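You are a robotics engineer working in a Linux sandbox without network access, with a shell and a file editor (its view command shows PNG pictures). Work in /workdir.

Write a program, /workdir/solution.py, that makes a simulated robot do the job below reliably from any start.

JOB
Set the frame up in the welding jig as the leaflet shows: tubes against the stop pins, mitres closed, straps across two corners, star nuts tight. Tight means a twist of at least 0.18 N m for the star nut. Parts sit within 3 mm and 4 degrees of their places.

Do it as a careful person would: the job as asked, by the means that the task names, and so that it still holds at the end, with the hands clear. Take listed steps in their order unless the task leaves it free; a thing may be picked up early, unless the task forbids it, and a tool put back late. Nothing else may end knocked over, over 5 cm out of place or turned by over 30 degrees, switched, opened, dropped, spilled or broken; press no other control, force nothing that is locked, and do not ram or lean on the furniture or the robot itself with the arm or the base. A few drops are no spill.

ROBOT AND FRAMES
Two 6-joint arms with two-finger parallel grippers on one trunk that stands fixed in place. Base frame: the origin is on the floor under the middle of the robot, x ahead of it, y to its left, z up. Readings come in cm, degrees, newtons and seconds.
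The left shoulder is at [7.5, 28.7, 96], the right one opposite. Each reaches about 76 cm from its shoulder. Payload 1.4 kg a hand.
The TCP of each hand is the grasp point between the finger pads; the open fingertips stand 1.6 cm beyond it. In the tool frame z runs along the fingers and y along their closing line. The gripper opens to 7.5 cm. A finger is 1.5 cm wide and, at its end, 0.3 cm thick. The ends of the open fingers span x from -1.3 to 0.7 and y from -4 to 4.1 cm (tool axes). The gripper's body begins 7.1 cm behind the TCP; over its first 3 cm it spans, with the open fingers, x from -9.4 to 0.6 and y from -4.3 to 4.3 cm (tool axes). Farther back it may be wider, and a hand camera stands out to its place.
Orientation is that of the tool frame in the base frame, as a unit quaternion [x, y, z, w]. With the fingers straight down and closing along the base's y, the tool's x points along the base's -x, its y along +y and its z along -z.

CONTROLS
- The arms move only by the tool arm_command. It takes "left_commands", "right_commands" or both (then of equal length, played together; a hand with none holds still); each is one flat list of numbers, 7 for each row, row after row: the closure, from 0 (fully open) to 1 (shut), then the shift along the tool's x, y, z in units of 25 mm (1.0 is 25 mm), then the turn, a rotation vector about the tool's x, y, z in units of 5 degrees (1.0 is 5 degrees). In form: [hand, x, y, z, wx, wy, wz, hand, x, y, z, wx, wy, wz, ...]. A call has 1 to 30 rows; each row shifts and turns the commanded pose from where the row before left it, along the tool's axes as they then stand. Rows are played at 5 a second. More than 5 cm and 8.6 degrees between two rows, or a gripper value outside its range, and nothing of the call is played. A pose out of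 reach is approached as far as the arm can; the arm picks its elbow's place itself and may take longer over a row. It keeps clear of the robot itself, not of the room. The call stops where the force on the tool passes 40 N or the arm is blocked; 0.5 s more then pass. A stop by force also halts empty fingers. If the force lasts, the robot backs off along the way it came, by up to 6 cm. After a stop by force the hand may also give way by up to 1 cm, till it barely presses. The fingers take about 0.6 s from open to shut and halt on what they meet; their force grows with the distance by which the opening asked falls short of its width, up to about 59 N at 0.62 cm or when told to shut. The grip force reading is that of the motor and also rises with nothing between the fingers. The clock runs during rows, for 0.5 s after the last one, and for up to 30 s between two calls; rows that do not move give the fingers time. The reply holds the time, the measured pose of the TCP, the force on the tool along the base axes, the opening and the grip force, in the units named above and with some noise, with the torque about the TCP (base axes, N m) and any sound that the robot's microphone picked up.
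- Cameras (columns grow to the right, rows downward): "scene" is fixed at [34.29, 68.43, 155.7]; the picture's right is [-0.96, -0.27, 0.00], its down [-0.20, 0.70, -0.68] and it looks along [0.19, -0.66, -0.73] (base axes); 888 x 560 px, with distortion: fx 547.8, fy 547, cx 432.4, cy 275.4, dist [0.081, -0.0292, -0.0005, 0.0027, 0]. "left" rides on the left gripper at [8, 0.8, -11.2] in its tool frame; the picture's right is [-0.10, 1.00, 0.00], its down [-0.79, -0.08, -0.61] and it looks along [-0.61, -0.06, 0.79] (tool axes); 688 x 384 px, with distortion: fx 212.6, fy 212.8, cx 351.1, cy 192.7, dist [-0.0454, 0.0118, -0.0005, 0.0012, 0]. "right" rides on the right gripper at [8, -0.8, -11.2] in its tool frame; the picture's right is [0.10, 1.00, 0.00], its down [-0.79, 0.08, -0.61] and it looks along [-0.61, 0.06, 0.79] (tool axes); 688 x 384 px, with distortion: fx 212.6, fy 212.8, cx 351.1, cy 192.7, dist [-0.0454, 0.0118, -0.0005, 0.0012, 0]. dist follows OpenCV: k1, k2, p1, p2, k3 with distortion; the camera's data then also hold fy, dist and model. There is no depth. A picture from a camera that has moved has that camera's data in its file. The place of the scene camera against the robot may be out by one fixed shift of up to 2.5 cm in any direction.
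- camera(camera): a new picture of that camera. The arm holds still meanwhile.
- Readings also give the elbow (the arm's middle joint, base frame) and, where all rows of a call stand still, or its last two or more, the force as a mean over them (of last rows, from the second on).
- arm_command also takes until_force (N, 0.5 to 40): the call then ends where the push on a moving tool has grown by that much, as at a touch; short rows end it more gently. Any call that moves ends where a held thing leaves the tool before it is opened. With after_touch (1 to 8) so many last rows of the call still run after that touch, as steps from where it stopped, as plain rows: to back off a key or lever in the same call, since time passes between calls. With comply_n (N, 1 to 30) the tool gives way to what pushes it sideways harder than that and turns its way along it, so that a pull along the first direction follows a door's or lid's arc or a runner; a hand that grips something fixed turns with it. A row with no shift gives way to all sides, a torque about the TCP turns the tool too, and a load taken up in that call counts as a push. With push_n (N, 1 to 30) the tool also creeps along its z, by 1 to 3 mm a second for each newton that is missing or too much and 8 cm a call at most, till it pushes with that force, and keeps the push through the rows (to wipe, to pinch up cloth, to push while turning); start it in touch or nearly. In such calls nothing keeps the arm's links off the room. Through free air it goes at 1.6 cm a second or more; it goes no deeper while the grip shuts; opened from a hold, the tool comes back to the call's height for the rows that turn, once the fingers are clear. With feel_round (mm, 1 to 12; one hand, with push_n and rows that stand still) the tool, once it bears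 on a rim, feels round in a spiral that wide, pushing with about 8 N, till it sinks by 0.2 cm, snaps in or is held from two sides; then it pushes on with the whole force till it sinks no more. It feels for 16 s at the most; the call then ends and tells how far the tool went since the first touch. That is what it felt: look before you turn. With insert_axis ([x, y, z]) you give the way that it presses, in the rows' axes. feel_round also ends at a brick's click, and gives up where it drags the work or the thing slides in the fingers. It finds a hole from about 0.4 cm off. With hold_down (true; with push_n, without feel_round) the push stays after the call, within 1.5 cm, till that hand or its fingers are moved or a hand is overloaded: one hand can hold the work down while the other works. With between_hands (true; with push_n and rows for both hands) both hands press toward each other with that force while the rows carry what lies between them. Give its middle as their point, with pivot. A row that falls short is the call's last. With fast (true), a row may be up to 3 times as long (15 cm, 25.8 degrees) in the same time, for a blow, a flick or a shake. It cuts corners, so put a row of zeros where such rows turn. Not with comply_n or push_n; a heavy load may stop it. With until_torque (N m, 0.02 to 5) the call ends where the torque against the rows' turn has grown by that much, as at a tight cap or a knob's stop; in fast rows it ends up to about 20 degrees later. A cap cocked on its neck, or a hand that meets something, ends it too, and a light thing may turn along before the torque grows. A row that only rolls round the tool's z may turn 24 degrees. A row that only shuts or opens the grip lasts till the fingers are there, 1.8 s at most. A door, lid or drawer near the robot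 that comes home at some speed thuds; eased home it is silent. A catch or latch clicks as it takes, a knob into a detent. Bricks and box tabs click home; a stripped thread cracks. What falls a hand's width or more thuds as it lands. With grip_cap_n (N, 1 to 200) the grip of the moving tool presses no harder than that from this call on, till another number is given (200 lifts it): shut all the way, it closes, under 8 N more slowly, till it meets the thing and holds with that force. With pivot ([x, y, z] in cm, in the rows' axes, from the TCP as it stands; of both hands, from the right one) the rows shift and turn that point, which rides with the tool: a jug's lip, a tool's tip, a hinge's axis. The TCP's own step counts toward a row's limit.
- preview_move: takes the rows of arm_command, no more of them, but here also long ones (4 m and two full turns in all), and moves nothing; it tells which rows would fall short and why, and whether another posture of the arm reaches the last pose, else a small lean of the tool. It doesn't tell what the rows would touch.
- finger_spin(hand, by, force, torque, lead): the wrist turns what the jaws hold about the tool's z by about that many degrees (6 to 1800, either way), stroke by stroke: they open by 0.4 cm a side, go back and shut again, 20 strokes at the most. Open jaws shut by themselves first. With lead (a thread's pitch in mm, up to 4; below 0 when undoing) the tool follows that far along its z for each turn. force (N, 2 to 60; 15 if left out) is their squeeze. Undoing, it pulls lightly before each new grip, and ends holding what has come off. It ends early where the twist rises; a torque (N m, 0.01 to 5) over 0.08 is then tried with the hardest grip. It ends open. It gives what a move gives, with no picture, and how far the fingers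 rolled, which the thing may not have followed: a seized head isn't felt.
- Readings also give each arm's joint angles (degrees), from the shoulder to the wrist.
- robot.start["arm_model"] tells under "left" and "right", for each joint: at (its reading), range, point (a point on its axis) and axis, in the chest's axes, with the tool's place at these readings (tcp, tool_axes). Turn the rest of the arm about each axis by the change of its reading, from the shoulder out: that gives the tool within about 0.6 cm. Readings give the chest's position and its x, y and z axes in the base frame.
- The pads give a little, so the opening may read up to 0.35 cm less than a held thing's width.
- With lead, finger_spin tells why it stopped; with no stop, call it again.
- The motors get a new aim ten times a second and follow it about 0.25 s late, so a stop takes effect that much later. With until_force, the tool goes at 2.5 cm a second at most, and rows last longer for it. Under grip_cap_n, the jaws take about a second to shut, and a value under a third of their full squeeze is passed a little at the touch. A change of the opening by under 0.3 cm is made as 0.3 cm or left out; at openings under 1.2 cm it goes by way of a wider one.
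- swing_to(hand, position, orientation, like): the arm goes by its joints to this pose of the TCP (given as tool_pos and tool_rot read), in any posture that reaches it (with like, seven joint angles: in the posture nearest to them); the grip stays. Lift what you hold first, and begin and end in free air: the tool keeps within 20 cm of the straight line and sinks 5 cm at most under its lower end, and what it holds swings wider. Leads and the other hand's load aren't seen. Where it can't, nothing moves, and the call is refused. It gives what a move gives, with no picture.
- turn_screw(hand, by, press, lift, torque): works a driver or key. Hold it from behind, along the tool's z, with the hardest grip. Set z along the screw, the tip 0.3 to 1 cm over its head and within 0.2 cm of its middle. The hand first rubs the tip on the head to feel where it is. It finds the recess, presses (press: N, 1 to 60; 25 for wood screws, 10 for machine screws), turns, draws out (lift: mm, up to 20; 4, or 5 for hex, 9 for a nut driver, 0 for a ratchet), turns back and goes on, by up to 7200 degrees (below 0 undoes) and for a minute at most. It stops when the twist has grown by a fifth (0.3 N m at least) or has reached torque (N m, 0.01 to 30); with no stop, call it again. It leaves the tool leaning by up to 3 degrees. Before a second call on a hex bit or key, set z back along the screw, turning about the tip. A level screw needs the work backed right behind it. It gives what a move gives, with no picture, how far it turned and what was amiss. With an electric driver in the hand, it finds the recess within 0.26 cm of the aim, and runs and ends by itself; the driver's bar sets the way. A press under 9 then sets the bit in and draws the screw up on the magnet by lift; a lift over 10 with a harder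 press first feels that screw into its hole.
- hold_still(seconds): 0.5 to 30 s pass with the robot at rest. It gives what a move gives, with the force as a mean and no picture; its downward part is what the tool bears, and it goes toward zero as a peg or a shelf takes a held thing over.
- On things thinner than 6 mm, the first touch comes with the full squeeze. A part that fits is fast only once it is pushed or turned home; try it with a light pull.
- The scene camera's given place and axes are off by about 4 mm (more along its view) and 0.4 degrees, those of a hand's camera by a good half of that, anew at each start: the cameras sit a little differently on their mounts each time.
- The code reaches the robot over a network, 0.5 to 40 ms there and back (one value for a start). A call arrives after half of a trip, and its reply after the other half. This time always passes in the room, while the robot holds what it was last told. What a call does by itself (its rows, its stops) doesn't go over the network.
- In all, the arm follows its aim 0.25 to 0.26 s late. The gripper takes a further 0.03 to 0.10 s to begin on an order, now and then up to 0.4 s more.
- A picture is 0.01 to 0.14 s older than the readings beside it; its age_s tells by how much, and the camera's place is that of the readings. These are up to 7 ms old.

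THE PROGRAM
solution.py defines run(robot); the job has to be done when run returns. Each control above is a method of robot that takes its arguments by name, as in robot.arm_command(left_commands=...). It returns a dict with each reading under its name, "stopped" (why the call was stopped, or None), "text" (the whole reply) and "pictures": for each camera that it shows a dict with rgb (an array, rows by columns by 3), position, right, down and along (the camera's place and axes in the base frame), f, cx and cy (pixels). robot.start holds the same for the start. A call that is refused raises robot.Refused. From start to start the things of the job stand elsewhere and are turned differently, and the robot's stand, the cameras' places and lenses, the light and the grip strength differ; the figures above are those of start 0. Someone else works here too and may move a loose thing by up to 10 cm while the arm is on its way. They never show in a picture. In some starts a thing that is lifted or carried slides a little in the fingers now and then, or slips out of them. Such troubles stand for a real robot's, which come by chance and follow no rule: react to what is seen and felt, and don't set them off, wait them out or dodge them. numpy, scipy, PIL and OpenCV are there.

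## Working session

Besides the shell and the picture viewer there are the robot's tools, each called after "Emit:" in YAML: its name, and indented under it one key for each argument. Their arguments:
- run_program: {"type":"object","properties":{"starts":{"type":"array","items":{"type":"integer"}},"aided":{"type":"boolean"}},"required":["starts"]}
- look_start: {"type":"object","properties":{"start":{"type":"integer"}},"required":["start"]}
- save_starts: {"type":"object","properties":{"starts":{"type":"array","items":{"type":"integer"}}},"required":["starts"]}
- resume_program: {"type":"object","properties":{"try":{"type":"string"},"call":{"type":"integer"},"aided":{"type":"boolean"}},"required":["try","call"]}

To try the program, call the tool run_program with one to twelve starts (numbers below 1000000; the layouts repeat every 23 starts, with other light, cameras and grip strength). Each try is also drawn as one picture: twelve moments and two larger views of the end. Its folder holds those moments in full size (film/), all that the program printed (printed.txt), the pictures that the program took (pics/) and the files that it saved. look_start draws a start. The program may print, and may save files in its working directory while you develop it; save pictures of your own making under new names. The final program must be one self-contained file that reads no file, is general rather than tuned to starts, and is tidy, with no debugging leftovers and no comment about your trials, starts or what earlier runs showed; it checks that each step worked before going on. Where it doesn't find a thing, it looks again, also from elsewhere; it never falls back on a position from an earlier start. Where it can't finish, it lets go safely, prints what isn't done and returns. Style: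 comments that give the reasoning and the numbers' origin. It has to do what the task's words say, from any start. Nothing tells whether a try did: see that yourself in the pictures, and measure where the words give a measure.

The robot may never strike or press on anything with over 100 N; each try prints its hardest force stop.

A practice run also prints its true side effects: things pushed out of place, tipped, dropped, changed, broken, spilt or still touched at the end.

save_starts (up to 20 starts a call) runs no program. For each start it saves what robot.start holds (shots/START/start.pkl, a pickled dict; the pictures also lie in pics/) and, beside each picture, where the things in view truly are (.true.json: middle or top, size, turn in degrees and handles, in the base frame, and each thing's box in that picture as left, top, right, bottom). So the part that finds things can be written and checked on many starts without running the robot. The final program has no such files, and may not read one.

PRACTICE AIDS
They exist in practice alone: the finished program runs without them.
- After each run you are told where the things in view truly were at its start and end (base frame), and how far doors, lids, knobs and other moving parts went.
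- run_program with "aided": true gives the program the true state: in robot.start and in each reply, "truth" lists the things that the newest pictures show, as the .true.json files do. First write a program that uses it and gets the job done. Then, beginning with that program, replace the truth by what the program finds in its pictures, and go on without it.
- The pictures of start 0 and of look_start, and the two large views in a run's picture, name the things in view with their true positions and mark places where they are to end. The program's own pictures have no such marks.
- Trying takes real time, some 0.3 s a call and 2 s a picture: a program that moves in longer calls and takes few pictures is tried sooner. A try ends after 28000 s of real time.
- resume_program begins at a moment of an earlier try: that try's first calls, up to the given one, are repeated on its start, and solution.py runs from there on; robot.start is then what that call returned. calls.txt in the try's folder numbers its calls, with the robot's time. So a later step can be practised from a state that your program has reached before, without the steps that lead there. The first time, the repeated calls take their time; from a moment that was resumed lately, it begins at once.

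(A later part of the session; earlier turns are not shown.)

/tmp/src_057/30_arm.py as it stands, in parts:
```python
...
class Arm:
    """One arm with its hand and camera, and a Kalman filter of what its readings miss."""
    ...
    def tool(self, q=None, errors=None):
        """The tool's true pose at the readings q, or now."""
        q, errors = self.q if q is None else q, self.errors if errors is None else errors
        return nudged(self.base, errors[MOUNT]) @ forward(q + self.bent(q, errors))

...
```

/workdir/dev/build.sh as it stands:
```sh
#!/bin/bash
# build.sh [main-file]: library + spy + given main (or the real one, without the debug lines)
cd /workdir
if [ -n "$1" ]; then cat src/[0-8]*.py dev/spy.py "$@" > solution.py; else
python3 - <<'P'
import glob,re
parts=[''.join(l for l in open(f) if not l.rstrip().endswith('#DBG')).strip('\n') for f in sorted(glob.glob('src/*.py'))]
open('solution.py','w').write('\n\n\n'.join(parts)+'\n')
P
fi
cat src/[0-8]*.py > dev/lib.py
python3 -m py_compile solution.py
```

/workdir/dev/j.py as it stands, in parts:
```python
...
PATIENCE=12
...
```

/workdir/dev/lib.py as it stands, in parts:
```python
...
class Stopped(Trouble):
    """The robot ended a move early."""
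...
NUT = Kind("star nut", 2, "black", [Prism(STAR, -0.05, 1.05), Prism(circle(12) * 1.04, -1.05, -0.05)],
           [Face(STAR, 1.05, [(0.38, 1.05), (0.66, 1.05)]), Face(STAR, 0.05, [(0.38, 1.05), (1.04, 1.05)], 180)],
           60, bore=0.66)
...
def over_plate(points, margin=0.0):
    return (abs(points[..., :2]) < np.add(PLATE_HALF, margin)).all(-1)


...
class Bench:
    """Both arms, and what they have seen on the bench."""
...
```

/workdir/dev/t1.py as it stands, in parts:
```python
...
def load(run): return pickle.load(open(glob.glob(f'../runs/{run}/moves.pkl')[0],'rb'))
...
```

```bash
cd /workdir && cat > dev/inj2.py <<'E'
_rng=np.random.default_rng(int(time.time()*1e3)%2**31); _count={}
_send=Arm.send; _travel=Bench.travel
def _inj_travel(b,arm,q,opening=None):
    L=arm.load; arm.slip=bool(L and L.lifted and L.kind is NUT and _count.get(L.kind,0)<1 and over_plate(arm.tool(q)[:3,3]) and _rng.random()<0.7 and b.attempt)
    try: _travel(b,arm,q,opening)
    finally: arm.slip=False
def _inj_send(a,aims,openings=None,**k):
    if getattr(a,'slip',False):
        ps=[(a.tool(q)@a.load.T)[:3,3] for q in aims]
        ok=[i for i,p in enumerate(ps) if over_plate(p,1.0) and i>=2]
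        if ok:
            a.slip=False; n=int(_rng.choice(ok)); _count[a.load.kind]=_count.get(a.load.kind,0)+1
            n=min(n,27)
            _send(a,list(aims[:n+1])+[aims[n]]*2,[0]*(n+1)+[a.load.width+1.5]*2); a.aim=None
            raise Stopped(f'INJ {a.load.kind.name} row {n}/{len(aims)} at {(a.tool()@a.load.T)[:3,3].round(0)}')
    return _send(a,aims,openings,**k)
Arm.send=_inj_send; Bench.travel=_inj_travel; PATIENCE=14
E
grep -n "def send" -A42 src/30_arm.py; dev/build.sh dev/h.py dev/j.py dev/inj2.py; ls runs | tail -3
```

```text
219:    def send(self, aims, openings=None, **options):
220-        """Plays joint aims as rows, five a second."""
221-        if self.aim is None:
222-            self.aim = forward(self.q)
223-        openings = np.broadcast_to(self.asked if openings is None else openings, len(aims))
224-        rows, poses = [], []
225-        for q, opening in zip(aims, openings):
226-            pieces = 2
227-            while pieces > 1:       # a row may shift by 5 cm and turn by 8.6 degrees at most
228-                step = gap(pose(), inverse(self.aim) @ forward(q))
229-                pieces = int(max(norm(step[:3]) / 4.9, norm(step[3:]) / 8.5)) + 1
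230-                # Rows count to two decimals; rounding here keeps the commanded pose known exactly.
231-                row = np.round(step / pieces / ROW_UNITS, 2)
232-                self.aim = self.aim @ nudged(pose(), row * ROW_UNITS)
233-                rows.append([round(1 - opening / FULL_OPENING, 2), *row])
234-                poses.append(self.aim)
235-        self.asked = openings[-1]
236-        for first in range(0, len(rows), 30):
237-            try:
238-                reply = self.note(self.robot.arm_command(
239-                    **{self.side + "_commands": np.ravel(rows[first:first + 30]).tolist()}, **options))
240-            except self.robot.Refused as refusal:
241-                self.aim = None
242-                raise Trouble(f"the {self.side} arm refused a move: {refusal}")
243-            if reply["stopped"]:
244-                self.aim = None
245-                raise Stopped(f"the {self.side} arm was {reply['stopped']}")
246-            # A miss beyond what the soft joints give means that the robot has held the arm off itself.
247-            miss = gap(forward(self.q), poses[:first + 30][-1])
248-            if norm(miss[:3]) > 6 or norm(miss[3:]) > 30:
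249-                self.swing(self.q)
250-                raise Trouble(f"the {self.side} arm fell short")
251-
252-    def follow(self, path, openings=None, free=True, **options):
253-        """Leads the joints along a path of readings, aiming ahead of each by what it trails."""
254-        path = np.array(path)
255-        if joint_room(path).min() < min(0.2, joint_room(self.q) - 0.5):     # it may always come back from an end
256-            raise Trouble(f"the {self.side} arm cannot reach there")
257-        before, passed, lead, aims = self.q, self.q, np.zeros(6), []
258-        for q in path:
259-            moves = abs(q - passed) > 0.04
260-            lead = np.where(moves, np.sign(q - passed), lead)
261-            self.slack = np.clip(self.slack + (q - before) / 0.2, -1, 1)
057_start229
058_start207
060_start207
```

Emit:
run_program:
  starts: [299,300,305,308,312,316]
  aided: true

```text
start 299: the program ran to its end; ended at 1177 s after 540 calls; force stops 0; side effects: none; picture: runs/061_start299/film.png
truly, at the start (base frame, cm): red stop pin middle [66.7, -14.1, 76.2], turned -127.0 degrees; red stop pin middle [57.0, -28.5, 76.7], turned -88.0 degrees; red stop pin middle [57.2, -33.7, 76.7], turned -88.0 degrees; red stop pin middle [57.3, -38.9, 76.7], turned -88.0 degrees; long mitred tube middle [65.0, 29.0, 75.0], turned -100.0 degrees; long mitred tube middle [56.6, 32.1, 75.0], turned -87.0 degrees; short mitred tube middle [47.5, 34.6, 75.0], turned 63.0 degrees; short mitred tube middle [37.7, 22.4, 75.0], turned -64.0 degrees; corner strap middle [41.4, -21.3, 74.5], turned 174.0 degrees; corner strap middle [49.4, -19.0, 74.5], turned -93.0 degrees; star nut middle [37.6, -34.6, 75.0], turned 10.0 degrees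; star nut middle [49.3, -28.7, 75.0], turned 119.0 degrees; stop pin holder middle [57.1, -31.1, 75.2], turned -88.0 degrees
truly, at the end (base frame, cm): red stop pin middle [53.5, 13.0, 76.8], turned -68.0 degrees; red stop pin middle [43.5, 8.0, 76.8], turned -62.0 degrees; red stop pin middle [43.5, -7.0, 76.8], turned -118.0 degrees; red stop pin middle [48.5, 13.0, 76.8], turned -88.0 degrees; long mitred tube middle [56.2, 0.5, 77.6], turned 90.0 degrees; long mitred tube middle [45.8, 0.4, 77.6], turned -90.0 degrees; short mitred tube middle [51.1, 10.7, 77.6], turned 180.0 degrees; short mitred tube middle [50.9, -9.8, 77.6], turned 0.0 degrees; corner strap middle [53.5, -6.9, 79.1], turned -135.0 degrees; corner strap middle [48.5, 8.1, 79.1], turned -135.0 degrees; star nut middle [53.5, -7.0, 80.6], turned -116.0 degrees; star nut middle [48.5, 8.0, 80.6], turned 145.0 degrees; stop pin holder middle [57.0, -31.1, 75.2], turned -89.0 degrees
! INJ star nut row 27/31 at [ 2. -7. 11.]
END [540 1177s cpu55] troubles 1 undone 0 [] 408 MB

start 300: the program ran to its end; ended at 2325 s after 881 calls; force stops 0; side effects: none; picture: runs/061_start300/film.png
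truly, at the start (base frame, cm): red stop pin middle [55.7, -13.8, 75.2], turned -1.0 degrees; red stop pin middle [59.6, -24.7, 76.7], turned -89.0 degrees; red stop pin middle [59.7, -29.8, 76.7], turned -89.0 degrees; red stop pin middle [50.9, -40.3, 76.2], turned 140.0 degrees; long mitred tube middle [65.3, 36.1, 75.0], turned 82.0 degrees; long mitred tube middle [59.4, 36.8, 75.0], turned -94.0 degrees; short mitred tube middle [46.2, 49.3, 75.0], turned -7.0 degrees; short mitred tube middle [39.4, 25.3, 75.0], turned -178.0 degrees; corner strap middle [39.1, -12.5, 74.5], turned -115.0 degrees; corner strap middle [45.9, -20.5, 74.5], turned -85.0 degrees; star nut middle [35.2, -28.8, 75.0], turned 136.0 degrees; star nut middle [44.6, -29.7, 75.0], turned 123.0 degrees
truly, at the end (base frame, cm): red stop pin middle [53.5, 18.0, 76.8], turned 95.0 degrees; red stop pin middle [43.5, 13.0, 76.8], turned -88.0 degrees; red stop pin middle [48.5, 18.0, 76.8], turned -28.0 degrees; red stop pin middle [43.5, -2.0, 76.8], turned 141.0 degrees; long mitred tube middle [56.3, 5.6, 77.6], turned 90.0 degrees; long mitred tube middle [45.7, 5.7, 77.6], turned -90.0 degrees; short mitred tube middle [51.0, -4.6, 77.6], turned 0.0 degrees; short mitred tube middle [51.0, 15.8, 77.6], turned -180.0 degrees; corner strap middle [48.5, 12.9, 79.1], turned -135.0 degrees; corner strap middle [53.4, -2.0, 79.1], turned -135.0 degrees; star nut middle [71.3, 8.6, 75.0], turned -153.0 degrees; star nut middle [48.5, 13.0, 80.6], turned 28.0 degrees
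! INJ star nut row 27/30 at [ 3. -7. 11.]
! the fingers do not close on the nut
! the star nut is not where it should be
SHOVE [513 1085s cpu77] star nut [20. -9.  1.] [-0.  0. -1.]
SHOVE [533 1149s cpu84] star nut [20. -8.  1.] [ 0.  0. -1.]
SHOVE [620 1442s cpu138] star nut [19. -4.  1.] [ 0.  0. -1.]
SHOVE [638 1503s cpu148] star nut [19. -4.  1.] [ 0.  0. -1.]
SHOVE [667 1610s cpu168] star nut [19. -1.  1.] [ 0.  0. -1.]
SHOVE [688 1680s cpu177] star nut [19.  1.  1.] [ 0.  0. -1.]
SHOVE [731 1821s cpu209] star nut [20.  1.  1.] [ 0.  0. -1.]
SHOVE [749 1887s cpu218] star nut [20.  2.  1.] [ 0.  0. -1.]
SHOVE [829 2147s cpu275] star nut [20.  3.  1.] [ 0.  0. -1.]
! no finger gets at the star nut
SHOVE [850 2217s cpu299] star nut [20.  3.  1.] [ 0.  0. -1.]
! no finger gets at the star nut
SHOVE [862 2264s cpu308] star nut [20.  3.  1.] [ 0.  0. -1.]
! no finger gets at the star nut
SHOVE [874 2300s cpu318] star nut [20.  3.  1.] [ 0.  0. -1.]
! no finger gets at the star nut
END [881 2326s cpu319] troubles 15 undone 2 ['near tube', 'right star nut'] 677 MB

start 305: the program ran to its end; ended at 1039 s after 492 calls; force stops 0; side effects: none; picture: runs/061_start305/film.png
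truly, at the start (base frame, cm): red stop pin middle [59.5, 3.7, 75.2], turned -117.0 degrees; red stop pin middle [61.5, -0.1, 75.2], turned 83.0 degrees; red stop pin middle [65.2, -0.4, 76.2], turned -84.0 degrees; red stop pin middle [63.0, -8.8, 76.2], turned 169.0 degrees; long mitred tube middle [56.8, 51.0, 75.0], turned -101.0 degrees; long mitred tube middle [49.4, 53.4, 75.0], turned -86.0 degrees; short mitred tube middle [38.6, 56.3, 75.0], turned 25.0 degrees; short mitred tube middle [40.8, 43.2, 75.0], turned 138.0 degrees; corner strap middle [38.0, -8.1, 74.5], turned -118.0 degrees; corner strap middle [47.7, -3.4, 74.5], turned -86.0 degrees; star nut middle [32.8, -18.5, 75.0], turned -44.0 degrees; star nut middle [41.1, -16.7, 75.0], turned -98.0 degrees; large gear wheel middle [47.5, -72.2, 74.8], turned -90.0 degrees
truly, at the end (base frame, cm): red stop pin middle [38.5, 28.0, 76.8], turned -71.0 degrees; red stop pin middle [43.5, 33.0, 76.8], turned 69.0 degrees; red stop pin middle [48.5, 33.0, 76.8], turned -41.0 degrees; red stop pin middle [38.5, 13.0, 76.8], turned 154.0 degrees; long mitred tube middle [51.2, 20.6, 77.6], turned 90.0 degrees; long mitred tube middle [40.7, 20.5, 77.6], turned -90.0 degrees; short mitred tube middle [45.9, 10.4, 77.6], turned 0.0 degrees; short mitred tube middle [46.1, 30.8, 77.6], turned -180.0 degrees; corner strap middle [43.4, 28.0, 79.1], turned -135.0 degrees; corner strap middle [48.6, 13.0, 79.1], turned 45.0 degrees; star nut middle [43.5, 28.0, 80.6], turned -65.0 degrees; star nut middle [48.5, 13.0, 80.6], turned -96.0 degrees; large gear wheel middle [47.5, -72.2, 74.8], turned -90.0 degrees
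END [492 1039s cpu51] troubles 0 undone 0 [] 407 MB

start 308: the program ran to its end; ended at 1206 s after 604 calls; force stops 0; side effects: none; picture: runs/061_start308/film.png
truly, at the start (base frame, cm): red stop pin middle [63.3, 11.2, 76.2], turned -65.0 degrees; red stop pin middle [53.5, -5.5, 76.7], turned -90.0 degrees; red stop pin middle [45.7, -15.6, 76.2], turned -108.0 degrees; red stop pin middle [69.4, -15.9, 76.2], turned -55.0 degrees; long mitred tube middle [66.2, 49.6, 75.0], turned -81.0 degrees; long mitred tube middle [54.5, 54.3, 75.0], turned -74.0 degrees; short mitred tube middle [42.6, 56.4, 75.0], turned -108.0 degrees; short mitred tube middle [43.3, 38.4, 75.0], turned -166.0 degrees; corner strap middle [37.2, -5.4, 74.5], turned -118.0 degrees; corner strap middle [44.9, -0.2, 74.5], turned -91.0 degrees; star nut middle [46.4, -9.5, 75.0], turned 29.0 degrees; star nut middle [44.4, -27.1, 75.0], turned 49.0 degrees; large gear wheel middle [47.5, -72.2, 74.8], turned -90.0 degrees
truly, at the end (base frame, cm): red stop pin middle [43.5, 33.0, 76.8], turned -34.0 degrees; red stop pin middle [48.5, 33.0, 76.8], turned -76.0 degrees; red stop pin middle [38.5, 13.0, 76.8], turned -78.0 degrees; red stop pin middle [38.5, 28.0, 76.8], turned -55.0 degrees; long mitred tube middle [51.4, 20.5, 77.6], turned 90.0 degrees; long mitred tube middle [40.8, 20.6, 77.6], turned -90.0 degrees; short mitred tube middle [46.0, 30.8, 77.6], turned 179.0 degrees; short mitred tube middle [46.1, 10.3, 77.6], turned 0.0 degrees; corner strap middle [43.4, 28.0, 79.1], turned -135.0 degrees; corner strap middle [48.4, 13.0, 79.1], turned 45.0 degrees; star nut middle [43.5, 28.0, 80.6], turned -62.0 degrees; star nut middle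 [48.5, 13.0, 80.6], turned 90.0 degrees; large gear wheel middle [47.5, -72.2, 74.8], turned -90.0 degrees
! the right arm was stopped in row 5 (right hand): the held thing left the tool; the commanded pose is now the
END [604 1206s cpu56] troubles 1 undone 0 [] 407 MB

start 312: the program ran to its end; ended at 1303 s after 611 calls; force stops 0; side effects: none; picture: runs/061_start312/film.png
truly, at the start (base frame, cm): red stop pin middle [48.7, -7.0, 75.2], turned 106.0 degrees; red stop pin middle [57.6, -11.2, 76.7], turned -74.0 degrees; red stop pin middle [59.0, -16.1, 76.7], turned -74.0 degrees; red stop pin middle [66.8, -28.0, 76.2], turned -1.0 degrees; long mitred tube middle [63.0, 37.1, 75.0], turned 132.0 degrees; long mitred tube middle [50.8, 42.2, 75.0], turned -90.0 degrees; short mitred tube middle [43.4, 47.4, 75.0], turned -92.0 degrees; short mitred tube middle [38.4, 37.5, 75.0], turned 8.0 degrees; corner strap middle [32.3, -6.5, 74.5], turned 131.0 degrees; corner strap middle [42.3, -4.7, 74.5], turned -77.0 degrees; star nut middle [31.4, -21.7, 75.0], turned -110.0 degrees; star nut middle [42.3, -15.4, 75.0], turned -28.0 degrees; stop pin holder middle [58.3, -13.7, 75.2], turned -74.0 degrees
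truly, at the end (base frame, cm): red stop pin middle [38.5, 23.0, 76.8], turned 33.0 degrees; red stop pin middle [48.5, 28.0, 76.8], turned -34.0 degrees; red stop pin middle [38.5, 8.0, 76.8], turned -178.0 degrees; red stop pin middle [43.5, 28.0, 76.8], turned -70.0 degrees; long mitred tube middle [51.3, 15.6, 77.6], turned 91.0 degrees; long mitred tube middle [40.8, 15.5, 77.6], turned -90.0 degrees; short mitred tube middle [46.0, 25.8, 77.6], turned -180.0 degrees; short mitred tube middle [45.9, 5.3, 77.6], turned 0.0 degrees; corner strap middle [43.5, 23.0, 79.1], turned -135.0 degrees; corner strap middle [48.5, 8.0, 79.1], turned 45.0 degrees; star nut middle [48.5, 8.0, 80.6], turned -109.0 degrees; star nut middle [43.5, 23.0, 80.6], turned -43.0 degrees; stop pin holder middle [58.3, -13.6, 75.2], turned -74.0 degrees
! the left arm was stopped in row 6 (left hand): the held thing left the tool; the commanded pose is now the m
! the left arm was stopped in row 4 (left hand): the held thing left the tool; the commanded pose is now the m
! INJ star nut row 27/38 at [ -1. -10.  10.]
! the left arm was stopped in row 11 (left hand): the held thing left the tool; the commanded pose is now the 
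TOPPLE [409 747s cpu65]
END [611 1302s cpu76] troubles 4 undone 0 [] 406 MB

start 316: the program ran to its end; ended at 1151 s after 544 calls; force stops 0; side effects: none; picture: runs/061_start316/film.png
truly, at the start (base frame, cm): red stop pin middle [64.8, -3.4, 76.2], turned -36.0 degrees; red stop pin middle [59.2, 2.1, 76.2], turned 3.0 degrees; red stop pin middle [60.7, -19.3, 76.2], turned -20.0 degrees; red stop pin middle [49.7, -24.8, 76.2], turned -131.0 degrees; long mitred tube middle [62.8, 55.6, 75.0], turned -147.0 degrees; long mitred tube middle [48.9, 49.0, 75.0], turned -87.0 degrees; short mitred tube middle [38.9, 60.7, 75.0], turned -112.0 degrees; short mitred tube middle [39.0, 42.5, 75.0], turned -6.0 degrees; corner strap middle [39.1, -0.6, 74.5], turned -36.0 degrees; corner strap middle [47.1, 1.9, 74.5], turned -81.0 degrees; star nut middle [34.1, -11.6, 75.0], turned -164.0 degrees; star nut middle [42.7, -8.6, 75.0], turned -104.0 degrees; large gear wheel middle [47.5, -72.2, 74.8], turned -90.0 degrees
truly, at the end (base frame, cm): red stop pin middle [43.5, 33.0, 76.8], turned -6.0 degrees; red stop pin middle [48.5, 33.0, 76.8], turned 32.0 degrees; red stop pin middle [38.5, 28.0, 76.8], turned -19.0 degrees; red stop pin middle [38.5, 13.0, 76.8], turned -175.0 degrees; long mitred tube middle [51.3, 20.5, 77.6], turned 90.0 degrees; long mitred tube middle [40.8, 20.6, 77.6], turned -90.0 degrees; short mitred tube middle [46.1, 30.8, 77.6], turned -180.0 degrees; short mitred tube middle [46.0, 10.4, 77.6], turned 0.0 degrees; corner strap middle [43.5, 28.0, 79.1], turned 45.0 degrees; corner strap middle [48.6, 13.0, 79.1], turned 45.0 degrees; star nut middle [43.5, 28.0, 80.6], turned -93.0 degrees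; star nut middle [48.5, 13.0, 80.6], turned 178.0 degrees; large gear wheel middle [47.5, -72.2, 74.8], turned -90.0 degrees; stop pin holder middle [53.5, -8.1, 75.2], turned -90.0 degrees
! INJ star nut row 14/20 at [-2.  6. 11.]
SHOVE [328 550s cpu47] star nut [ 3. -4.  4.] [ 0.1 -0.6  0.8]
END [544 1151s cpu62] troubles 2 undone 0 [] 406 MB
```

```bash
cd /workdir && md5sum solution.py /tmp/final_058.py && grep -c "askew" runs/061_start*/dbg.txt; grep -n "INJ\|Trouble\|FOUND\|MISSING\|TIGHTEN\|LEG.*nut\|nut \[" runs/061_start300/dbg.txt | cut -c1-220 | head -70
```

```text
8a503af34f75cd9b46e29829badf7018  solution.py
82316b512a4f5dfe1782b66174a2f87d  /tmp/final_058.py
runs/061_start299/dbg.txt:0
runs/061_start300/dbg.txt:0
runs/061_start305/dbg.txt:0
runs/061_start308/dbg.txt:0
runs/061_start312/dbg.txt:0
runs/061_start316/dbg.txt:0
8:   found star nut [ -6.4  -35.23   1.05] [0. 0. 1.] 0.62
9:   found star nut [-15.77 -34.26   1.05] [0. 0. 1.] 0.53
204:LEG [341 591s cpu41] R star nut p-10 t0 [-15.77 -34.26   1.05] lean10 j51 r2.2 [ 2.5  -7.5   7.38] lean10 j7 r1.4 right star nut
205:   sight star nut [-0.14 -0.06 -0.   -0.    0.   -1.58] -0.01 0.62 0.55 60
211:Trouble: INJ star nut row 27/30 at [ 3. -7. 11.]
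217:   found star nut [ 2.49 -7.5   7.4 ] [0. 0. 1.] 0.65
219:   FOUND star nut [ 2.49 -7.5   7.4 ] [-0. -0.  1.] 0.65 true-belief [ 0.01 -0.   -0.  ] tilt 0 vs 0
220:LEG [364 646s cpu51] R star nut p-40 t0 [ -6.4  -35.23   1.05] lean40 j12 r2.2 [-2.5   7.5   7.38] lean40 j6 r1.4 left star nut
221:   sight star nut [ 0.05 -0.13  0.    0.   -0.    0.16] 0.03 0.65 0.58 60
235:   sight star nut [ 0.01 -0.07  0.   -0.   -0.   -0.42] 0.01 0.53 0.48 60
236:TIGHTEN [392 708s cpu52]
238:   nut [-2.48  7.5   7.3 ] 0.68 0.61
256:   nut [-2.5  7.5  6.7] 0.08 0.6
257:TIGHTEN [462 942s cpu53]
259:   nut [ 2.53 -7.49  7.42] 0.8 0.61
261:Trouble: the fingers do not close on the nut
266:   review star nut [ 2.53 -7.49  7.42] [ 0.22  0.17  0.   -0.    0.    2.82] 0.19 161
268:   MISSING star nut {(20.0, -9.0, 1.0, 180), (-2.0, 8.0, 7.0, 0)}
274:   found star nut [2.78 5.56 5.86] [0.97 0.18 0.18] 0.56
276:   FOUND star nut [2.78 5.56 5.86] [-0.98 -0.    0.18] 0.56 true-belief [-5.28  1.94  0.74] tilt 0 vs 79
277:LEG [499 1042s cpu70] L star nut p75 t0 [2.78 5.56 5.86] lean35 j6 r0.6 [ -8.7  -22.5    1.05] lean45 j10 r2.2 None
278:   sight star nut [ 0.2   0.18  0.   -0.    0.    4.5 ] 0.0 0.16 0.09 44
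279:Trouble: the star nut is not where it should be
290:   review star nut [-2.5  7.5  6.7] [-0.03  0.04  0.   -0.   -0.   -3.29] 0.57 87
291:   found star nut [19.5  -8.89  1.05] [ 0. -0. -1.] 0.62
293:   FOUND star nut [19.5  -8.89  1.05] [-0.  0. -1.] 0.62 true-belief [-0.   -0.01 -0.05] tilt 180 vs 180
294:SHOVE [513 1085s cpu77] star nut [20. -9.  1.] [-0.  0. -1.]
298:   found star nut [19.67 -7.62  1.06] [ 0. -0. -1.] 0.67
300:   FOUND star nut [19.67 -7.62  1.06] [ 0.  0. -1.] 0.67 true-belief [ 0.03  0.02 -0.06] tilt 180 vs 180
301:SHOVE [533 1149s cpu84] star nut [20. -8.  1.] [ 0.  0. -1.]
308:   review star nut [-2.53  7.54  6.7 ] [-0.03 -0.04 -0.   -0.   -0.   -1.91] 0.57 89
310:   MISSING star nut {(-2.0, 8.0, 7.0, 0), (19.0, -4.0, 1.0, 180)}
319:   review star nut [-2.56  7.5   6.7 ] [-0.    0.   -0.   -0.   -0.   -0.01] 0.57 89
321:   MISSING star nut {(-2.0, 8.0, 7.0, 0), (19.0, -4.0, 1.0, 180)}
332:   review star nut [-2.56  7.5   6.7 ] [ 0.03  0.    0.   -0.   -0.    1.49] 0.53 240
334:   MISSING star nut {(-2.0, 8.0, 7.0, 0), (19.0, -4.0, 1.0, 180)}
346:   review star nut [-2.53  7.5   6.7 ] [-0.    0.01  0.   -0.   -0.   -0.04] 0.51 240
348:   MISSING star nut {(-2.0, 8.0, 7.0, 0), (19.0, -4.0, 1.0, 180)}
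359:   review star nut [-2.53  7.51  6.7 ] [-0.    0.02  0.   -0.    0.   -0.45] 0.53 120
360:   found star nut [19.02 -3.51  1.05] [ 0. -0. -1.] 0.59
362:   FOUND star nut [19.02 -3.51  1.05] [ 0.  0. -1.] 0.59 true-belief [-0.02  0.01 -0.05] tilt 180 vs 180
363:SHOVE [620 1442s cpu138] star nut [19. -4.  1.] [ 0.  0. -1.]
369:   review star nut [-2.53  7.54  6.7 ] [ 0.01 -0.02 -0.   -0.   -0.   -0.22] 0.5 120
370:   found star nut [19.26 -3.52  1.06] [ 0. -0. -1.] 0.67
372:   FOUND star nut [19.26 -3.52  1.06] [ 0.  0. -1.] 0.67 true-belief [ 0.04  0.02 -0.06] tilt 180 vs 180
373:SHOVE [638 1503s cpu148] star nut [19. -4.  1.] [ 0.  0. -1.]
379:   review star nut [-2.52  7.52  6.7 ] [ 0.02 -0.   -0.   -0.    0.    0.22] 0.55 60
381:   MISSING star nut set()
390:   review star nut [-2.5   7.51  6.7 ] [ 0.01 -0.03  0.   -0.   -0.   -0.62] 0.55 120
391:   found star nut [18.97 -0.8   1.06] [ 0. -0. -1.] 0.61
393:   FOUND star nut [18.97 -0.8   1.06] [ 0.  0. -1.] 0.61 
394:SHOVE [667 1610s cpu168] star nut [19. -1.  1.] [ 0.  0. -1.]
401:   review star nut [-2.49  7.49  6.7 ] [-0.02  0.04 -0.   -0.   -0.    0.89] 0.52 120
402:   found star nut [19.31  0.54  1.05] [ 0. -0. -1.] 0.54
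404:   FOUND star nut [19.31  0.54  1.05] [ 0.  0. -1.] 0.54 true-belief [-0.01  0.06 -0.05] tilt 180 vs 180
405:SHOVE [688 1680s cpu177] star nut [19.  1.  1.] [ 0.  0. -1.]
413:   review star nut [-2.51  7.52  6.7 ] [ 0.04  0.   -0.   -0.   -0.   -0.77] 0.55 120
415:   MISSING star nut {(-2.0, 8.0, 7.0, 0), (20.0, 1.0, 1.0, 180)}
423:   review star nut [-2.47  7.53  6.7 ] [-0.01 -0.01 -0.   -0.   -0.    0.37] 0.56 180
425:   MISSING star nut {(-2.0, 8.0, 7.0, 0), (20.0, 1.0, 1.0, 180)}
436:   review star nut [-2.48  7.52  6.7 ] [-0.03 -0.01 -0.   -0.   -0.   -1.19] 0.54 210
437:   found star nut [19.64  1.34  1.06] [ 0. -0. -1.] 0.45
439:   FOUND star nut [19.64  1.34  1.06] [ 0.  0. -1.] 0.45 true-belief [ 0.06 -0.04 -0.06] tilt 180 vs 180
440:SHOVE [731 1821s cpu209] star nut [20.  1.  1.] [ 0.  0. -1.]
447:   review star nut [-2.5   7.51  6.7 ] [-0.07 -0.   -0.   -0.   -0.    1.23] 0.47 109
448:   found star nut [19.94  1.56  1.07] [ 0. -0. -1.] 0.57
450:   FOUND star nut [19.94  1.56  1.07] [ 0.  0. -1.] 0.57 true-belief [ 0.06  0.04 -0.07] tilt 180 vs 180
451:SHOVE [749 1887s cpu218] star nut [20.  2.  1.] [ 0.  0. -1.]
457:   review star nut [-2.58  7.51  6.7 ] [ 0.05  0.03 -0.   -0.   -0.    2.44] 0.52 60
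459:   MISSING star nut {(20.0, 3.0, 1.0, 180), (-2.0, 8.0, 7.0, 0)}
```

View /workdir/runs/061_start300/film.png

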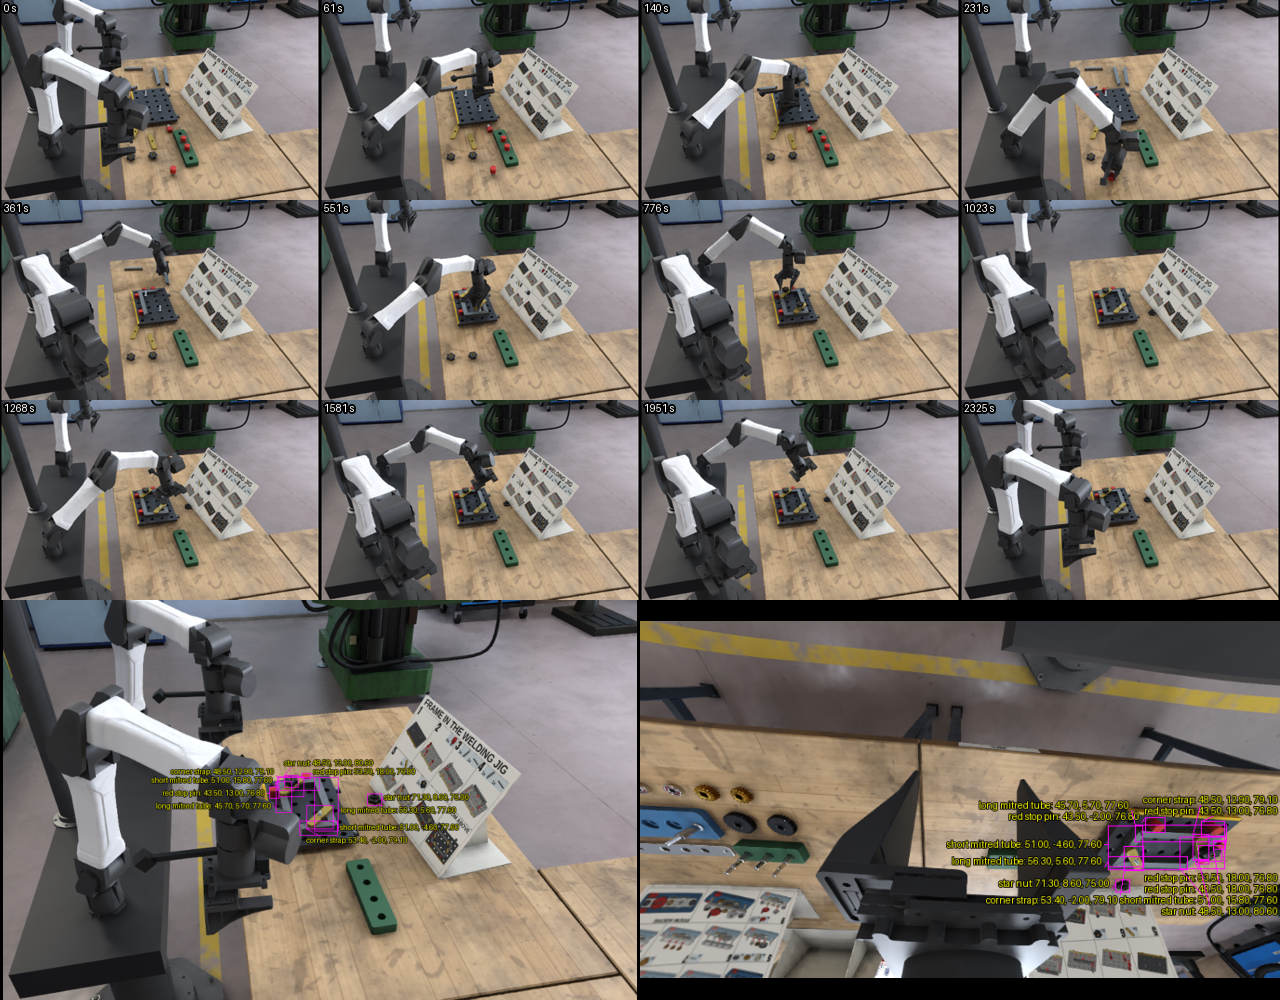

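```bash
cd /workdir && sed -n 204,268p runs/061_start300/dbg.txt | cut -c1-200; sed -n 460,474p runs/061_start300/calls.txt | cut -c1-260; cat /tmp/sheet.py; python3 /tmp/sheet.py 061_start300 440 480
```

```text
LEG [341 591s cpu41] R star nut p-10 t0 [-15.77 -34.26   1.05] lean10 j51 r2.2 [ 2.5  -7.5   7.38] lean10 j7 r1.4 right star nut
   sight star nut [-0.14 -0.06 -0.   -0.    0.   -1.58] -0.01 0.62 0.55 60
   at grip [-0.07 -0.06 -0.11  0.06  0.25 -0.02]
   gripped [-0.06 -0.06 -0.1   0.06  0.21 -0.02] 3.68 52.5
   lifted [ 0.31  0.01 -0.1   0.07 -0.61 -0.08]
   inspect [-0.09  0.03  0.01  0.07  0.23  0.04] 0.52 0.49 52 3.68
       true-belief [0.1  0.08 0.09] tilt 1 vs 0
Trouble: INJ star nut row 27/30 at [ 3. -7. 11.]
RECOVER [351 617s cpu42]
   review stop pin [-7.54 -7.51  3.8 ] [ 0.01  0.01  0.   -0.   -0.    0.  ] 0.75 85
   review long tube [5.34 0.09 3.61] [-0.01  0.02  0.   -0.   -0.    0.14] 0.84 144
   review short tube [  0.04 -10.21   3.6 ] [-0.01  0.08 -0.    0.   -0.   -0.13] 0.88 71
   review strap [ 2.42 -7.49  5.1 ] [ 0.03  0.02 -0.    0.   -0.   -0.19] 0.49 152
   found star nut [ 2.49 -7.5   7.4 ] [0. 0. 1.] 0.65
   picked out; missing [] [364 646s cpu50]
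   FOUND star nut [ 2.49 -7.5   7.4 ] [-0. -0.  1.] 0.65 true-belief [ 0.01 -0.   -0.  ] tilt 0 vs 0
LEG [364 646s cpu51] R star nut p-40 t0 [ -6.4  -35.23   1.05] lean40 j12 r2.2 [-2.5   7.5   7.38] lean40 j6 r1.4 left star nut
   sight star nut [ 0.05 -0.13  0.    0.   -0.    0.16] 0.03 0.65 0.58 60
   at grip [ 0.04 -0.03 -0.01 -0.02  0.   -0.08]
   gripped [ 0.16  0.    0.03 -0.08 -0.22 -0.03] 3.71 52.8
   lifted [ 0.07  0.06 -0.3  -0.01 -0.03  0.  ]
   inspect [ 0.01  0.01 -0.01  0.04  0.04 -0.03] 0.55 0.47 50 3.71
       true-belief [-0.06  0.18  0.01] tilt 1 vs 0
   inspect [ 0.01  0.01 -0.01  0.06  0.05 -0.06] 0.56 0.47 50 3.71
       true-belief [-0.03  0.08  0.03] tilt 1 vs 1
   [383] above tip [ 0.03 -0.1   1.36] rot [ 0.01 -0.06 -0.07] F [-0.3 -1.5 -0.3] M [0.01 0.   0.  ] open 3.71 
   [384] peck tip [-0.04 -0.07  0.4 ] rot [0.15 0.16 0.02] F [ 0.   0.3 -0.3] M [ 0.   -0.01  0.01] open 3.71 
   [385] seat tip [0.01 0.06 0.41] rot [ 0.62 -0.12 -0.11] F [-1.1 -1.4 -0.7] M [-0.01 -0.03  0.  ] open 3.71 
   [386] rub tip [-0.14  0.11 -0.01] rot [0.35 0.94 0.26] F [ 2.6  2.3 -0.3] M [-0.06 -0.03  0.02] open 3.71 
   [387] seat tip [0.06 0.02 0.09] rot [ 0.29  0.15 -0.03] F [2.  3.7 2. ] M [-0.07  0.27  0.03] open 3.71 
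   [388] seen tip [ 0.05 -0.02  0.06] rot [ 0.22  0.17 -0.07] F [2.  3.7 2. ] M [-0.07  0.27  0.03] open 3.71 
   sight star nut [ 0.01 -0.07  0.   -0.   -0.   -0.42] 0.01 0.53 0.48 60
TIGHTEN [392 708s cpu52]
   stroke left 168.0 0.0
   nut [-2.48  7.5   7.3 ] 0.68 0.61
   turned [ 0.   -0.    0.05 -0.3  -0.06  0.18] [0.03 0.07 0.03]
   turned [-0.01  0.12 -0.03  0.21 -0.13  0.54] [ 0.04 -0.06 -0.01]
   turned [ 0.07  0.21  0.03 -0.05 -0.    0.48] [ 0.09 -0.09  0.02]
   turned [ 0.11  0.14 -0.12 -0.07  0.19  0.88] [-0.03 -0.17  0.  ]
   turned [ 0.04  0.18  0.07  0.12 -0.07  0.38] [0.08 0.04 0.02]
   turned [ 0.07  0.11 -0.12  0.09  0.11  0.65] [0.31 0.41 0.04]
   turned [ 0.06  0.11  0.07  0.2  -0.15  0.97] [0.08 0.02 0.02]
   turned [ 0.09  0.19  0.21  0.12 -0.11  0.6 ] [0.1  0.03 0.03]
   turned [ 0.13  0.22  0.12  0.18 -0.14  0.84] [ 0.1  -0.01  0.  ]
   turned [0.11 0.13 0.05 0.09 0.04 1.59] [-0.15 -0.6   0.  ]
   turned [ 0.04  0.07 -0.05  0.1   0.1   0.78] [-0.08 -0.38  0.02]
   turned [ 0.05  0.22 -0.08  0.34 -0.05  0.75] [ 0.06 -0.29  0.04]
   turned [ 0.06  0.1   0.07 -0.18 -0.03  1.71] [-0.29 -0.38  0.1 ]
    stopped 12.669614208180093 0
   resists 3 0.06 [-0.09 -0.16 -0.01 -0.05  0.33 -0.26]
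   resists 5 0.41 [-0.09 -0.09 -0.03 -0.13  0.4  -0.45]
   resists 7 0.53 [-0.11 -0.07 -0.04 -0.13  0.4  -2.11]
   nut [-2.5  7.5  6.7] 0.08 0.6
TIGHTEN [462 942s cpu53]
   stroke right 138.0 34.999999999999986
   nut [ 2.53 -7.49  7.42] 0.8 0.61
   turned [ 0.02 -0.01  0.52  0.12 -0.24  0.17] [ 0.02 -0.04  0.  ]
Trouble: the fingers do not close on the nut
RECOVER [476 978s cpu53]
   review stop pin [-7.53 -7.5   3.8 ] [ 0.02 -0.    0.   -0.    0.    0.  ] 0.74 121
   review short tube [  0.02 -10.13   3.6 ] [ 0.03 -0.03  0.   -0.    0.    0.14] 0.87 109
   review strap [ 2.45 -7.47  5.1 ] [-0.02 -0.04 -0.   -0.   -0.   -0.  ] 0.83 123
   review star nut [ 2.53 -7.49  7.42] [ 0.22  0.17  0.   -0.    0.    2.82] 0.19 161
   picked out; missing ['star nut'] [489 1009s cpu58]
   MISSING star nut {(20.0, -9.0, 1.0, 180), (-2.0, 8.0, 7.0, 0)}
460 940.0 s arm_command
461 941.7 s arm_command
462 941.7 s camera
463 948.1 s arm_command
464 954.8 s arm_command
465 956.7 s arm_command
466 956.7 s camera
467 958.0 s arm_command
468 959.6 s arm_command
469 960.7 s arm_command
470 962.4 s arm_command
471 967.7 s arm_command
472 968.7 s arm_command
473 974.1 s arm_command
474 975.3 s arm_command
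import glob,cv2,numpy as np,re,sys
run=sys.argv[1]; lo,hi=int(sys.argv[2]),int(sys.argv[3])
fs=sorted(glob.glob(f'/workdir/runs/{run}/pics/*.png'),key=lambda f:int(f.split('/')[-1].split('_')[0]))
fs=[f for f in fs if 'scene' not in f][2:]
calls=[int(l.split()[0]) for l in open(f'/workdir/runs/{run}/calls.txt') if l.strip().endswith('camera')]
print(len(fs),len(calls))
ims=[]
for f,c in zip(fs,calls):
    if lo<=c<=hi:
        im=cv2.imread(f); cv2.putText(im,f'{c} {f.split("/")[-1]}',(5,20),0,.6,(0,0,255),2); ims.append(im)
n=int(sys.argv[4]) if len(sys.argv)>4 else 3
while len(ims)%n: ims.append(ims[0]*0)
cv2.imwrite('/tmp/a.png',np.vstack([np.hstack(ims[i:i+n]) for i in range(0,len(ims),n)]))
223 223
```

```bash
cd /workdir && sed -n 140,218p src/30_arm.py; sed -n 262,304p src/30_arm.py; grep -n "near tube\|review long" runs/061_start300/dbg.txt | cut -c1-200 | tail -30
```

```text
    def trunk_room(self, q):
        """How much farther from the robot than need be the hand is at any array of readings; over the mount it is free."""
        bulges = apply(self.from_mount(self.tool(q)), BULGES)
        return np.maximum(bulges[..., 0] - AHEAD, bulges[..., 2] - 2).min(-1)

    def holding(self, goal, shift):
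        """The tool's pose that has the load so far from the goal."""
        return shifted(goal @ inverse(self.load.T), shift)

    def over(self, goal):
        """How high the load is over the goal."""
        return (self.tool() @ self.load.T - goal)[2, 3]

    def picture(self):
        view = View(self.robot.camera(camera=self.side)["pictures"][self.side])
        view.T = self.tool() @ self.lens()
        view.paint(view.free, hand_solids(self.opening), self.lens(), 2)
        return view

    def find_seat(self, view):
        """Measures how the camera sits on the hand, by the outline of the wide open fingers."""
        points, outward, along = finger_outline(FULL_OPENING)
        view.free[:] = 1
        prior, seat = inverse(self.spread[SEAT, SEAT]), self.errors[SEAT].copy()
        for reach in (7, 4, 3, 2, 2):
            found, normal, rise = find_edges(view, view.grey, points, outward, along, reach, nudged(self.camera, seat))
            misses, J = slopes(lambda s: ((view.project(points, nudged(self.camera, seat + s)) - found)
                                          * normal).sum(1), 6)
            step, info, _ = robust_step(misses, J, np.clip(rise / 3 - 0.5, 0, 1), prior,
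                                        seat - self.errors[SEAT], reach / 2.5)
            seat += step
        self.errors[SEAT], self.spread[SEAT, SEAT] = seat, inverse(prior + info)

    def learn(self, view, holes):
        """Corrects the view's pose and the arm's model by the holes; says whether any were seen."""
        keep = np.ones(len(self.errors))
        keep[REST] = np.exp(-norm(self.q - self.q_seen) / 15 - 0.3)
        self.q_seen = self.q
        self.errors = ERROR_MEAN + keep * (self.errors - ERROR_MEAN)
        self.spread = self.spread * np.outer(keep, keep) + np.diag((1 - keep ** 2) * ERROR_SPREAD ** 2)
        view.T = expected = self.tool() @ self.lens()
        _, H = slopes(lambda s: gap(expected, self.tool(errors=self.errors + s) @ self.lens(self.errors + s)),
                      len(self.errors))
        doubt = H @ self.spread @ H.T
        info = sight_plate(view, holes, doubt)
        if info is not None:
            gain = self.spread @ H.T @ inverse(doubt)
            self.errors = self.errors + gain @ gap(expected, view.T)
            self.spread = self.spread - gain @ (doubt - inverse(inverse(doubt) + info)) @ gain.T
        view.tool, view.doubt = view.T @ inverse(self.lens()), H @ self.spread @ H.T
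        return info is not None

    def anchor(self, view):
        """Finds the plate anywhere in a view and takes its frame from then on; says whether it did."""
        T = search_plate(view)
        if T is None:
            return False
        # The mount stands upright, so only the place and the heading are taken over.
        seen = view.T @ inverse(T)
        self.base = inverse(flat(seen[0, 3], seen[1, 3], TABLE_HEIGHT, heading(seen[:3, 0]))) @ self.mount
        return self.learn(view, HOLES)

    # ---- moving

    def swing(self, q):
        """Goes to the readings q through free air, which also fixes the commanded pose anew."""
        T = self.mount @ forward(q)
        s = -self.sign
        like = [s * q[0], q[1], 0, q[2], q[3], 90 + s * q[4], s * q[5]]
        before = self.q
        try:
            reply = self.note(self.robot.swing_to(
                hand=self.side, position=T[:3, 3].tolist(), like=[float(a) for a in like],
                orientation=Rotation.from_matrix(T[:3, :3]).as_quat().tolist()))
        except self.robot.Refused as refusal:
            raise Trouble(f"the {self.side} arm may not swing there: {refusal}")
        self.slack = np.clip(self.slack + (self.q - before) / 0.2, -1, 1)
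        self.aim = None if reply["stopped"] else forward(q)

            passed, before = np.where(moves, q, passed), q
            aims.append(q - self.droop(q) + lead * (TRAIL + TRAIL_BURDENED * abs(burden(q))))
        # A row to arrive, then the aim goes back to where friction holds the joints both ways.
        aims += [aims[-1], path[-1] - self.droop(path[-1])]
        self.send(np.clip(aims, JOINT_LOW + 0.3, JOINT_HIGH - 0.3), openings, **options)
        if free:        # in free air, half of a miss is chance and half a drift of the commanded pose
            self.aim = forward(backward(self.aim) - 0.5 * (path[-1] - self.q))

    def sweep(self, *stations, opening=None, speed=15.0):
        """Moves the joints evenly from station to station, easing in and out; opens on the way."""
        stations = np.array([self.q, *stations])
        fine = np.linspace(0, len(stations) - 1, 20 * len(stations))
        path = np.stack([np.interp(fine, np.arange(len(stations)), joint) for joint in stations.T], -1)
        poses = forward(path)
        steps = np.array([gap(A, B) for A, B in zip(poses, poses[1:])])
        # Rows per step; a turn of 1.8 degrees counts like 1 cm, as in the rows' own limits.
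        size = np.max([norm(steps[:, :3]), norm(steps[:, 3:]) / 1.8, abs(np.diff(path[:, :3], axis=0)).max(1) / 1.5], 0)
        rows = np.r_[0, np.cumsum(size * 5 / speed + 1e-6)]
        # Two rows at rest follow, since a picture is a little older than the readings beside it.
        at = np.r_[eased(int(rows[-1]) + 2), 1, 1] * rows[-1]
        self.follow(np.stack([np.interp(at, rows, joint) for joint in path.T], -1), opening)

    def glide(self, T, speed=8.0, free=True):
        """Moves the tool straight to T at about speed cm/s."""
        start = self.tool()
        step = gap(start, T)
        count = int(max(norm(step[:3]), norm(step[3:]) / 2.5) * 5 / speed) + 1
        self.follow(self.joints(np.array([nudged(start, s * step) for s in eased(count)])), free=free)

    def settle(self, T, within, point=(0, 0, 0), tries=8):
        """Corrects till a point of the tool is that near to where T has it; height counts a third.

        Each correction ends about 1.2 mm off at random, so the measure is eased with every try.
        """
        for done in range(tries):
            if norm((apply(T, point) - apply(self.tool(), point)) * (1, 1, 0.33)) < within * (1 + done / 8):
                return
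            self.glide(T)

    def grip(self, opening):
        """Opens or shuts the fingers to this width while the arm stands; returns the width read."""
        self.send([self.q if self.aim is None else backward(self.aim)], opening)
        return self.opening
315:   review long tube [5.34 0.04 3.61] [-0.02  0.05  0.   -0.    0.   -0.05] 0.78 130
327:   review long tube [-5.29  0.24  3.61] [-0.01  0.05  0.    0.01  0.01  0.05] 0.8 157
328:   review long tube [5.32 0.09 3.61] [ 0.   -0.01  0.    0.   -0.    0.04] 0.79 246
341:   review long tube [-5.3   0.29  3.61] [ 0.01 -0.01  0.   -0.    0.   -0.06] 0.79 249
342:   review long tube [5.32 0.07 3.62] [ 0.01  0.    0.   -0.   -0.    0.  ] 0.8 251
354:   review long tube [-5.29  0.28  3.62] [-0.   -0.    0.   -0.    0.   -0.06] 0.87 137
355:   review long tube [5.33 0.08 3.62] [ 0.    0.02  0.   -0.   -0.   -0.03] 0.81 211
378:   review long tube [5.33 0.1  3.62] [ 0.   -0.01  0.    0.    0.    0.01] 0.76 145
386:   review long tube [5.34 0.09 3.63] [-0.01 -0.03  0.01  0.    0.    0.04] 0.8 265
410:   review long tube [5.32 0.07 3.63] [-0.   -0.03  0.    0.    0.    0.04] 0.82 127
420:   review long tube [5.32 0.03 3.63] [-0.    0.    0.    0.    0.01 -0.  ] 0.81 237
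431:   review long tube [-5.29  0.28  3.62] [-0.01  0.01  0.   -0.    0.    0.15] 0.83 102
432:   review long tube [5.32 0.03 3.64] [ 0.    0.03  0.   -0.    0.    0.02] 0.81 236
445:   review long tube [5.32 0.06 3.64] [-0.02  0.01  0.    0.    0.   -0.12] 0.82 153
455:   review long tube [5.31 0.08 3.65] [ 0.01 -0.03  0.    0.   -0.    0.09] 0.75 131
464:   review long tube [5.32 0.04 3.65] [ 0. -0.  0.  0.  0.  0.] 0.8 261
475:   review long tube [-5.3   0.29  3.62] [-0.02 -0.04  0.   -0.01  0.01 -0.21] 0.81 162
476:   review long tube [5.32 0.04 3.65] [-0.01 -0.    0.01  0.    0.   -0.04] 0.83 258
488:   review long tube [-5.32  0.25  3.62] [ 0.01  0.    0.   -0.01  0.01  0.08] 0.73 206
489:   review long tube [5.31 0.04 3.66] [ 0.   -0.    0.01  0.   -0.   -0.  ] 0.83 258
500:   review long tube [-5.31  0.25  3.62] [0.02 0.   0.   0.   0.   0.05] 0.81 134
501:   review long tube [5.31 0.04 3.66] [ 0.01  0.05  0.   -0.   -0.   -0.03] 0.86 204
513:   review long tube [-5.29  0.25  3.63] [-0.01  0.    0.   -0.    0.    0.03] 0.37 111
514:   review long tube [5.32 0.08 3.66] [-0.01 -0.03  0.   -0.   -0.    0.08] 0.85 182
526:   review long tube [5.31 0.05 3.67] [ 0.01 -0.03  0.   -0.   -0.    0.09] 0.82 246
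531:   review long tube [-5.3   0.29  3.63] [-0.   -0.03  0.   -0.    0.    0.03] 0.83 189
539:   review long tube [5.31 0.03 3.67] [ 0.02  0.06  0.   -0.   -0.   -0.11] 0.86 202
550:   review long tube [5.33 0.08 3.67] [-0.01  0.03  0.   -0.   -0.   -0.06] 0.87 126
552:   review long tube [-5.3   0.27  3.63] [ 0.04  0.03  0.   -0.    0.   -0.15] 0.89 135
558:END [881 2326s cpu319] troubles 15 undone 2 ['near tube', 'right star nut'] 677 MB
```

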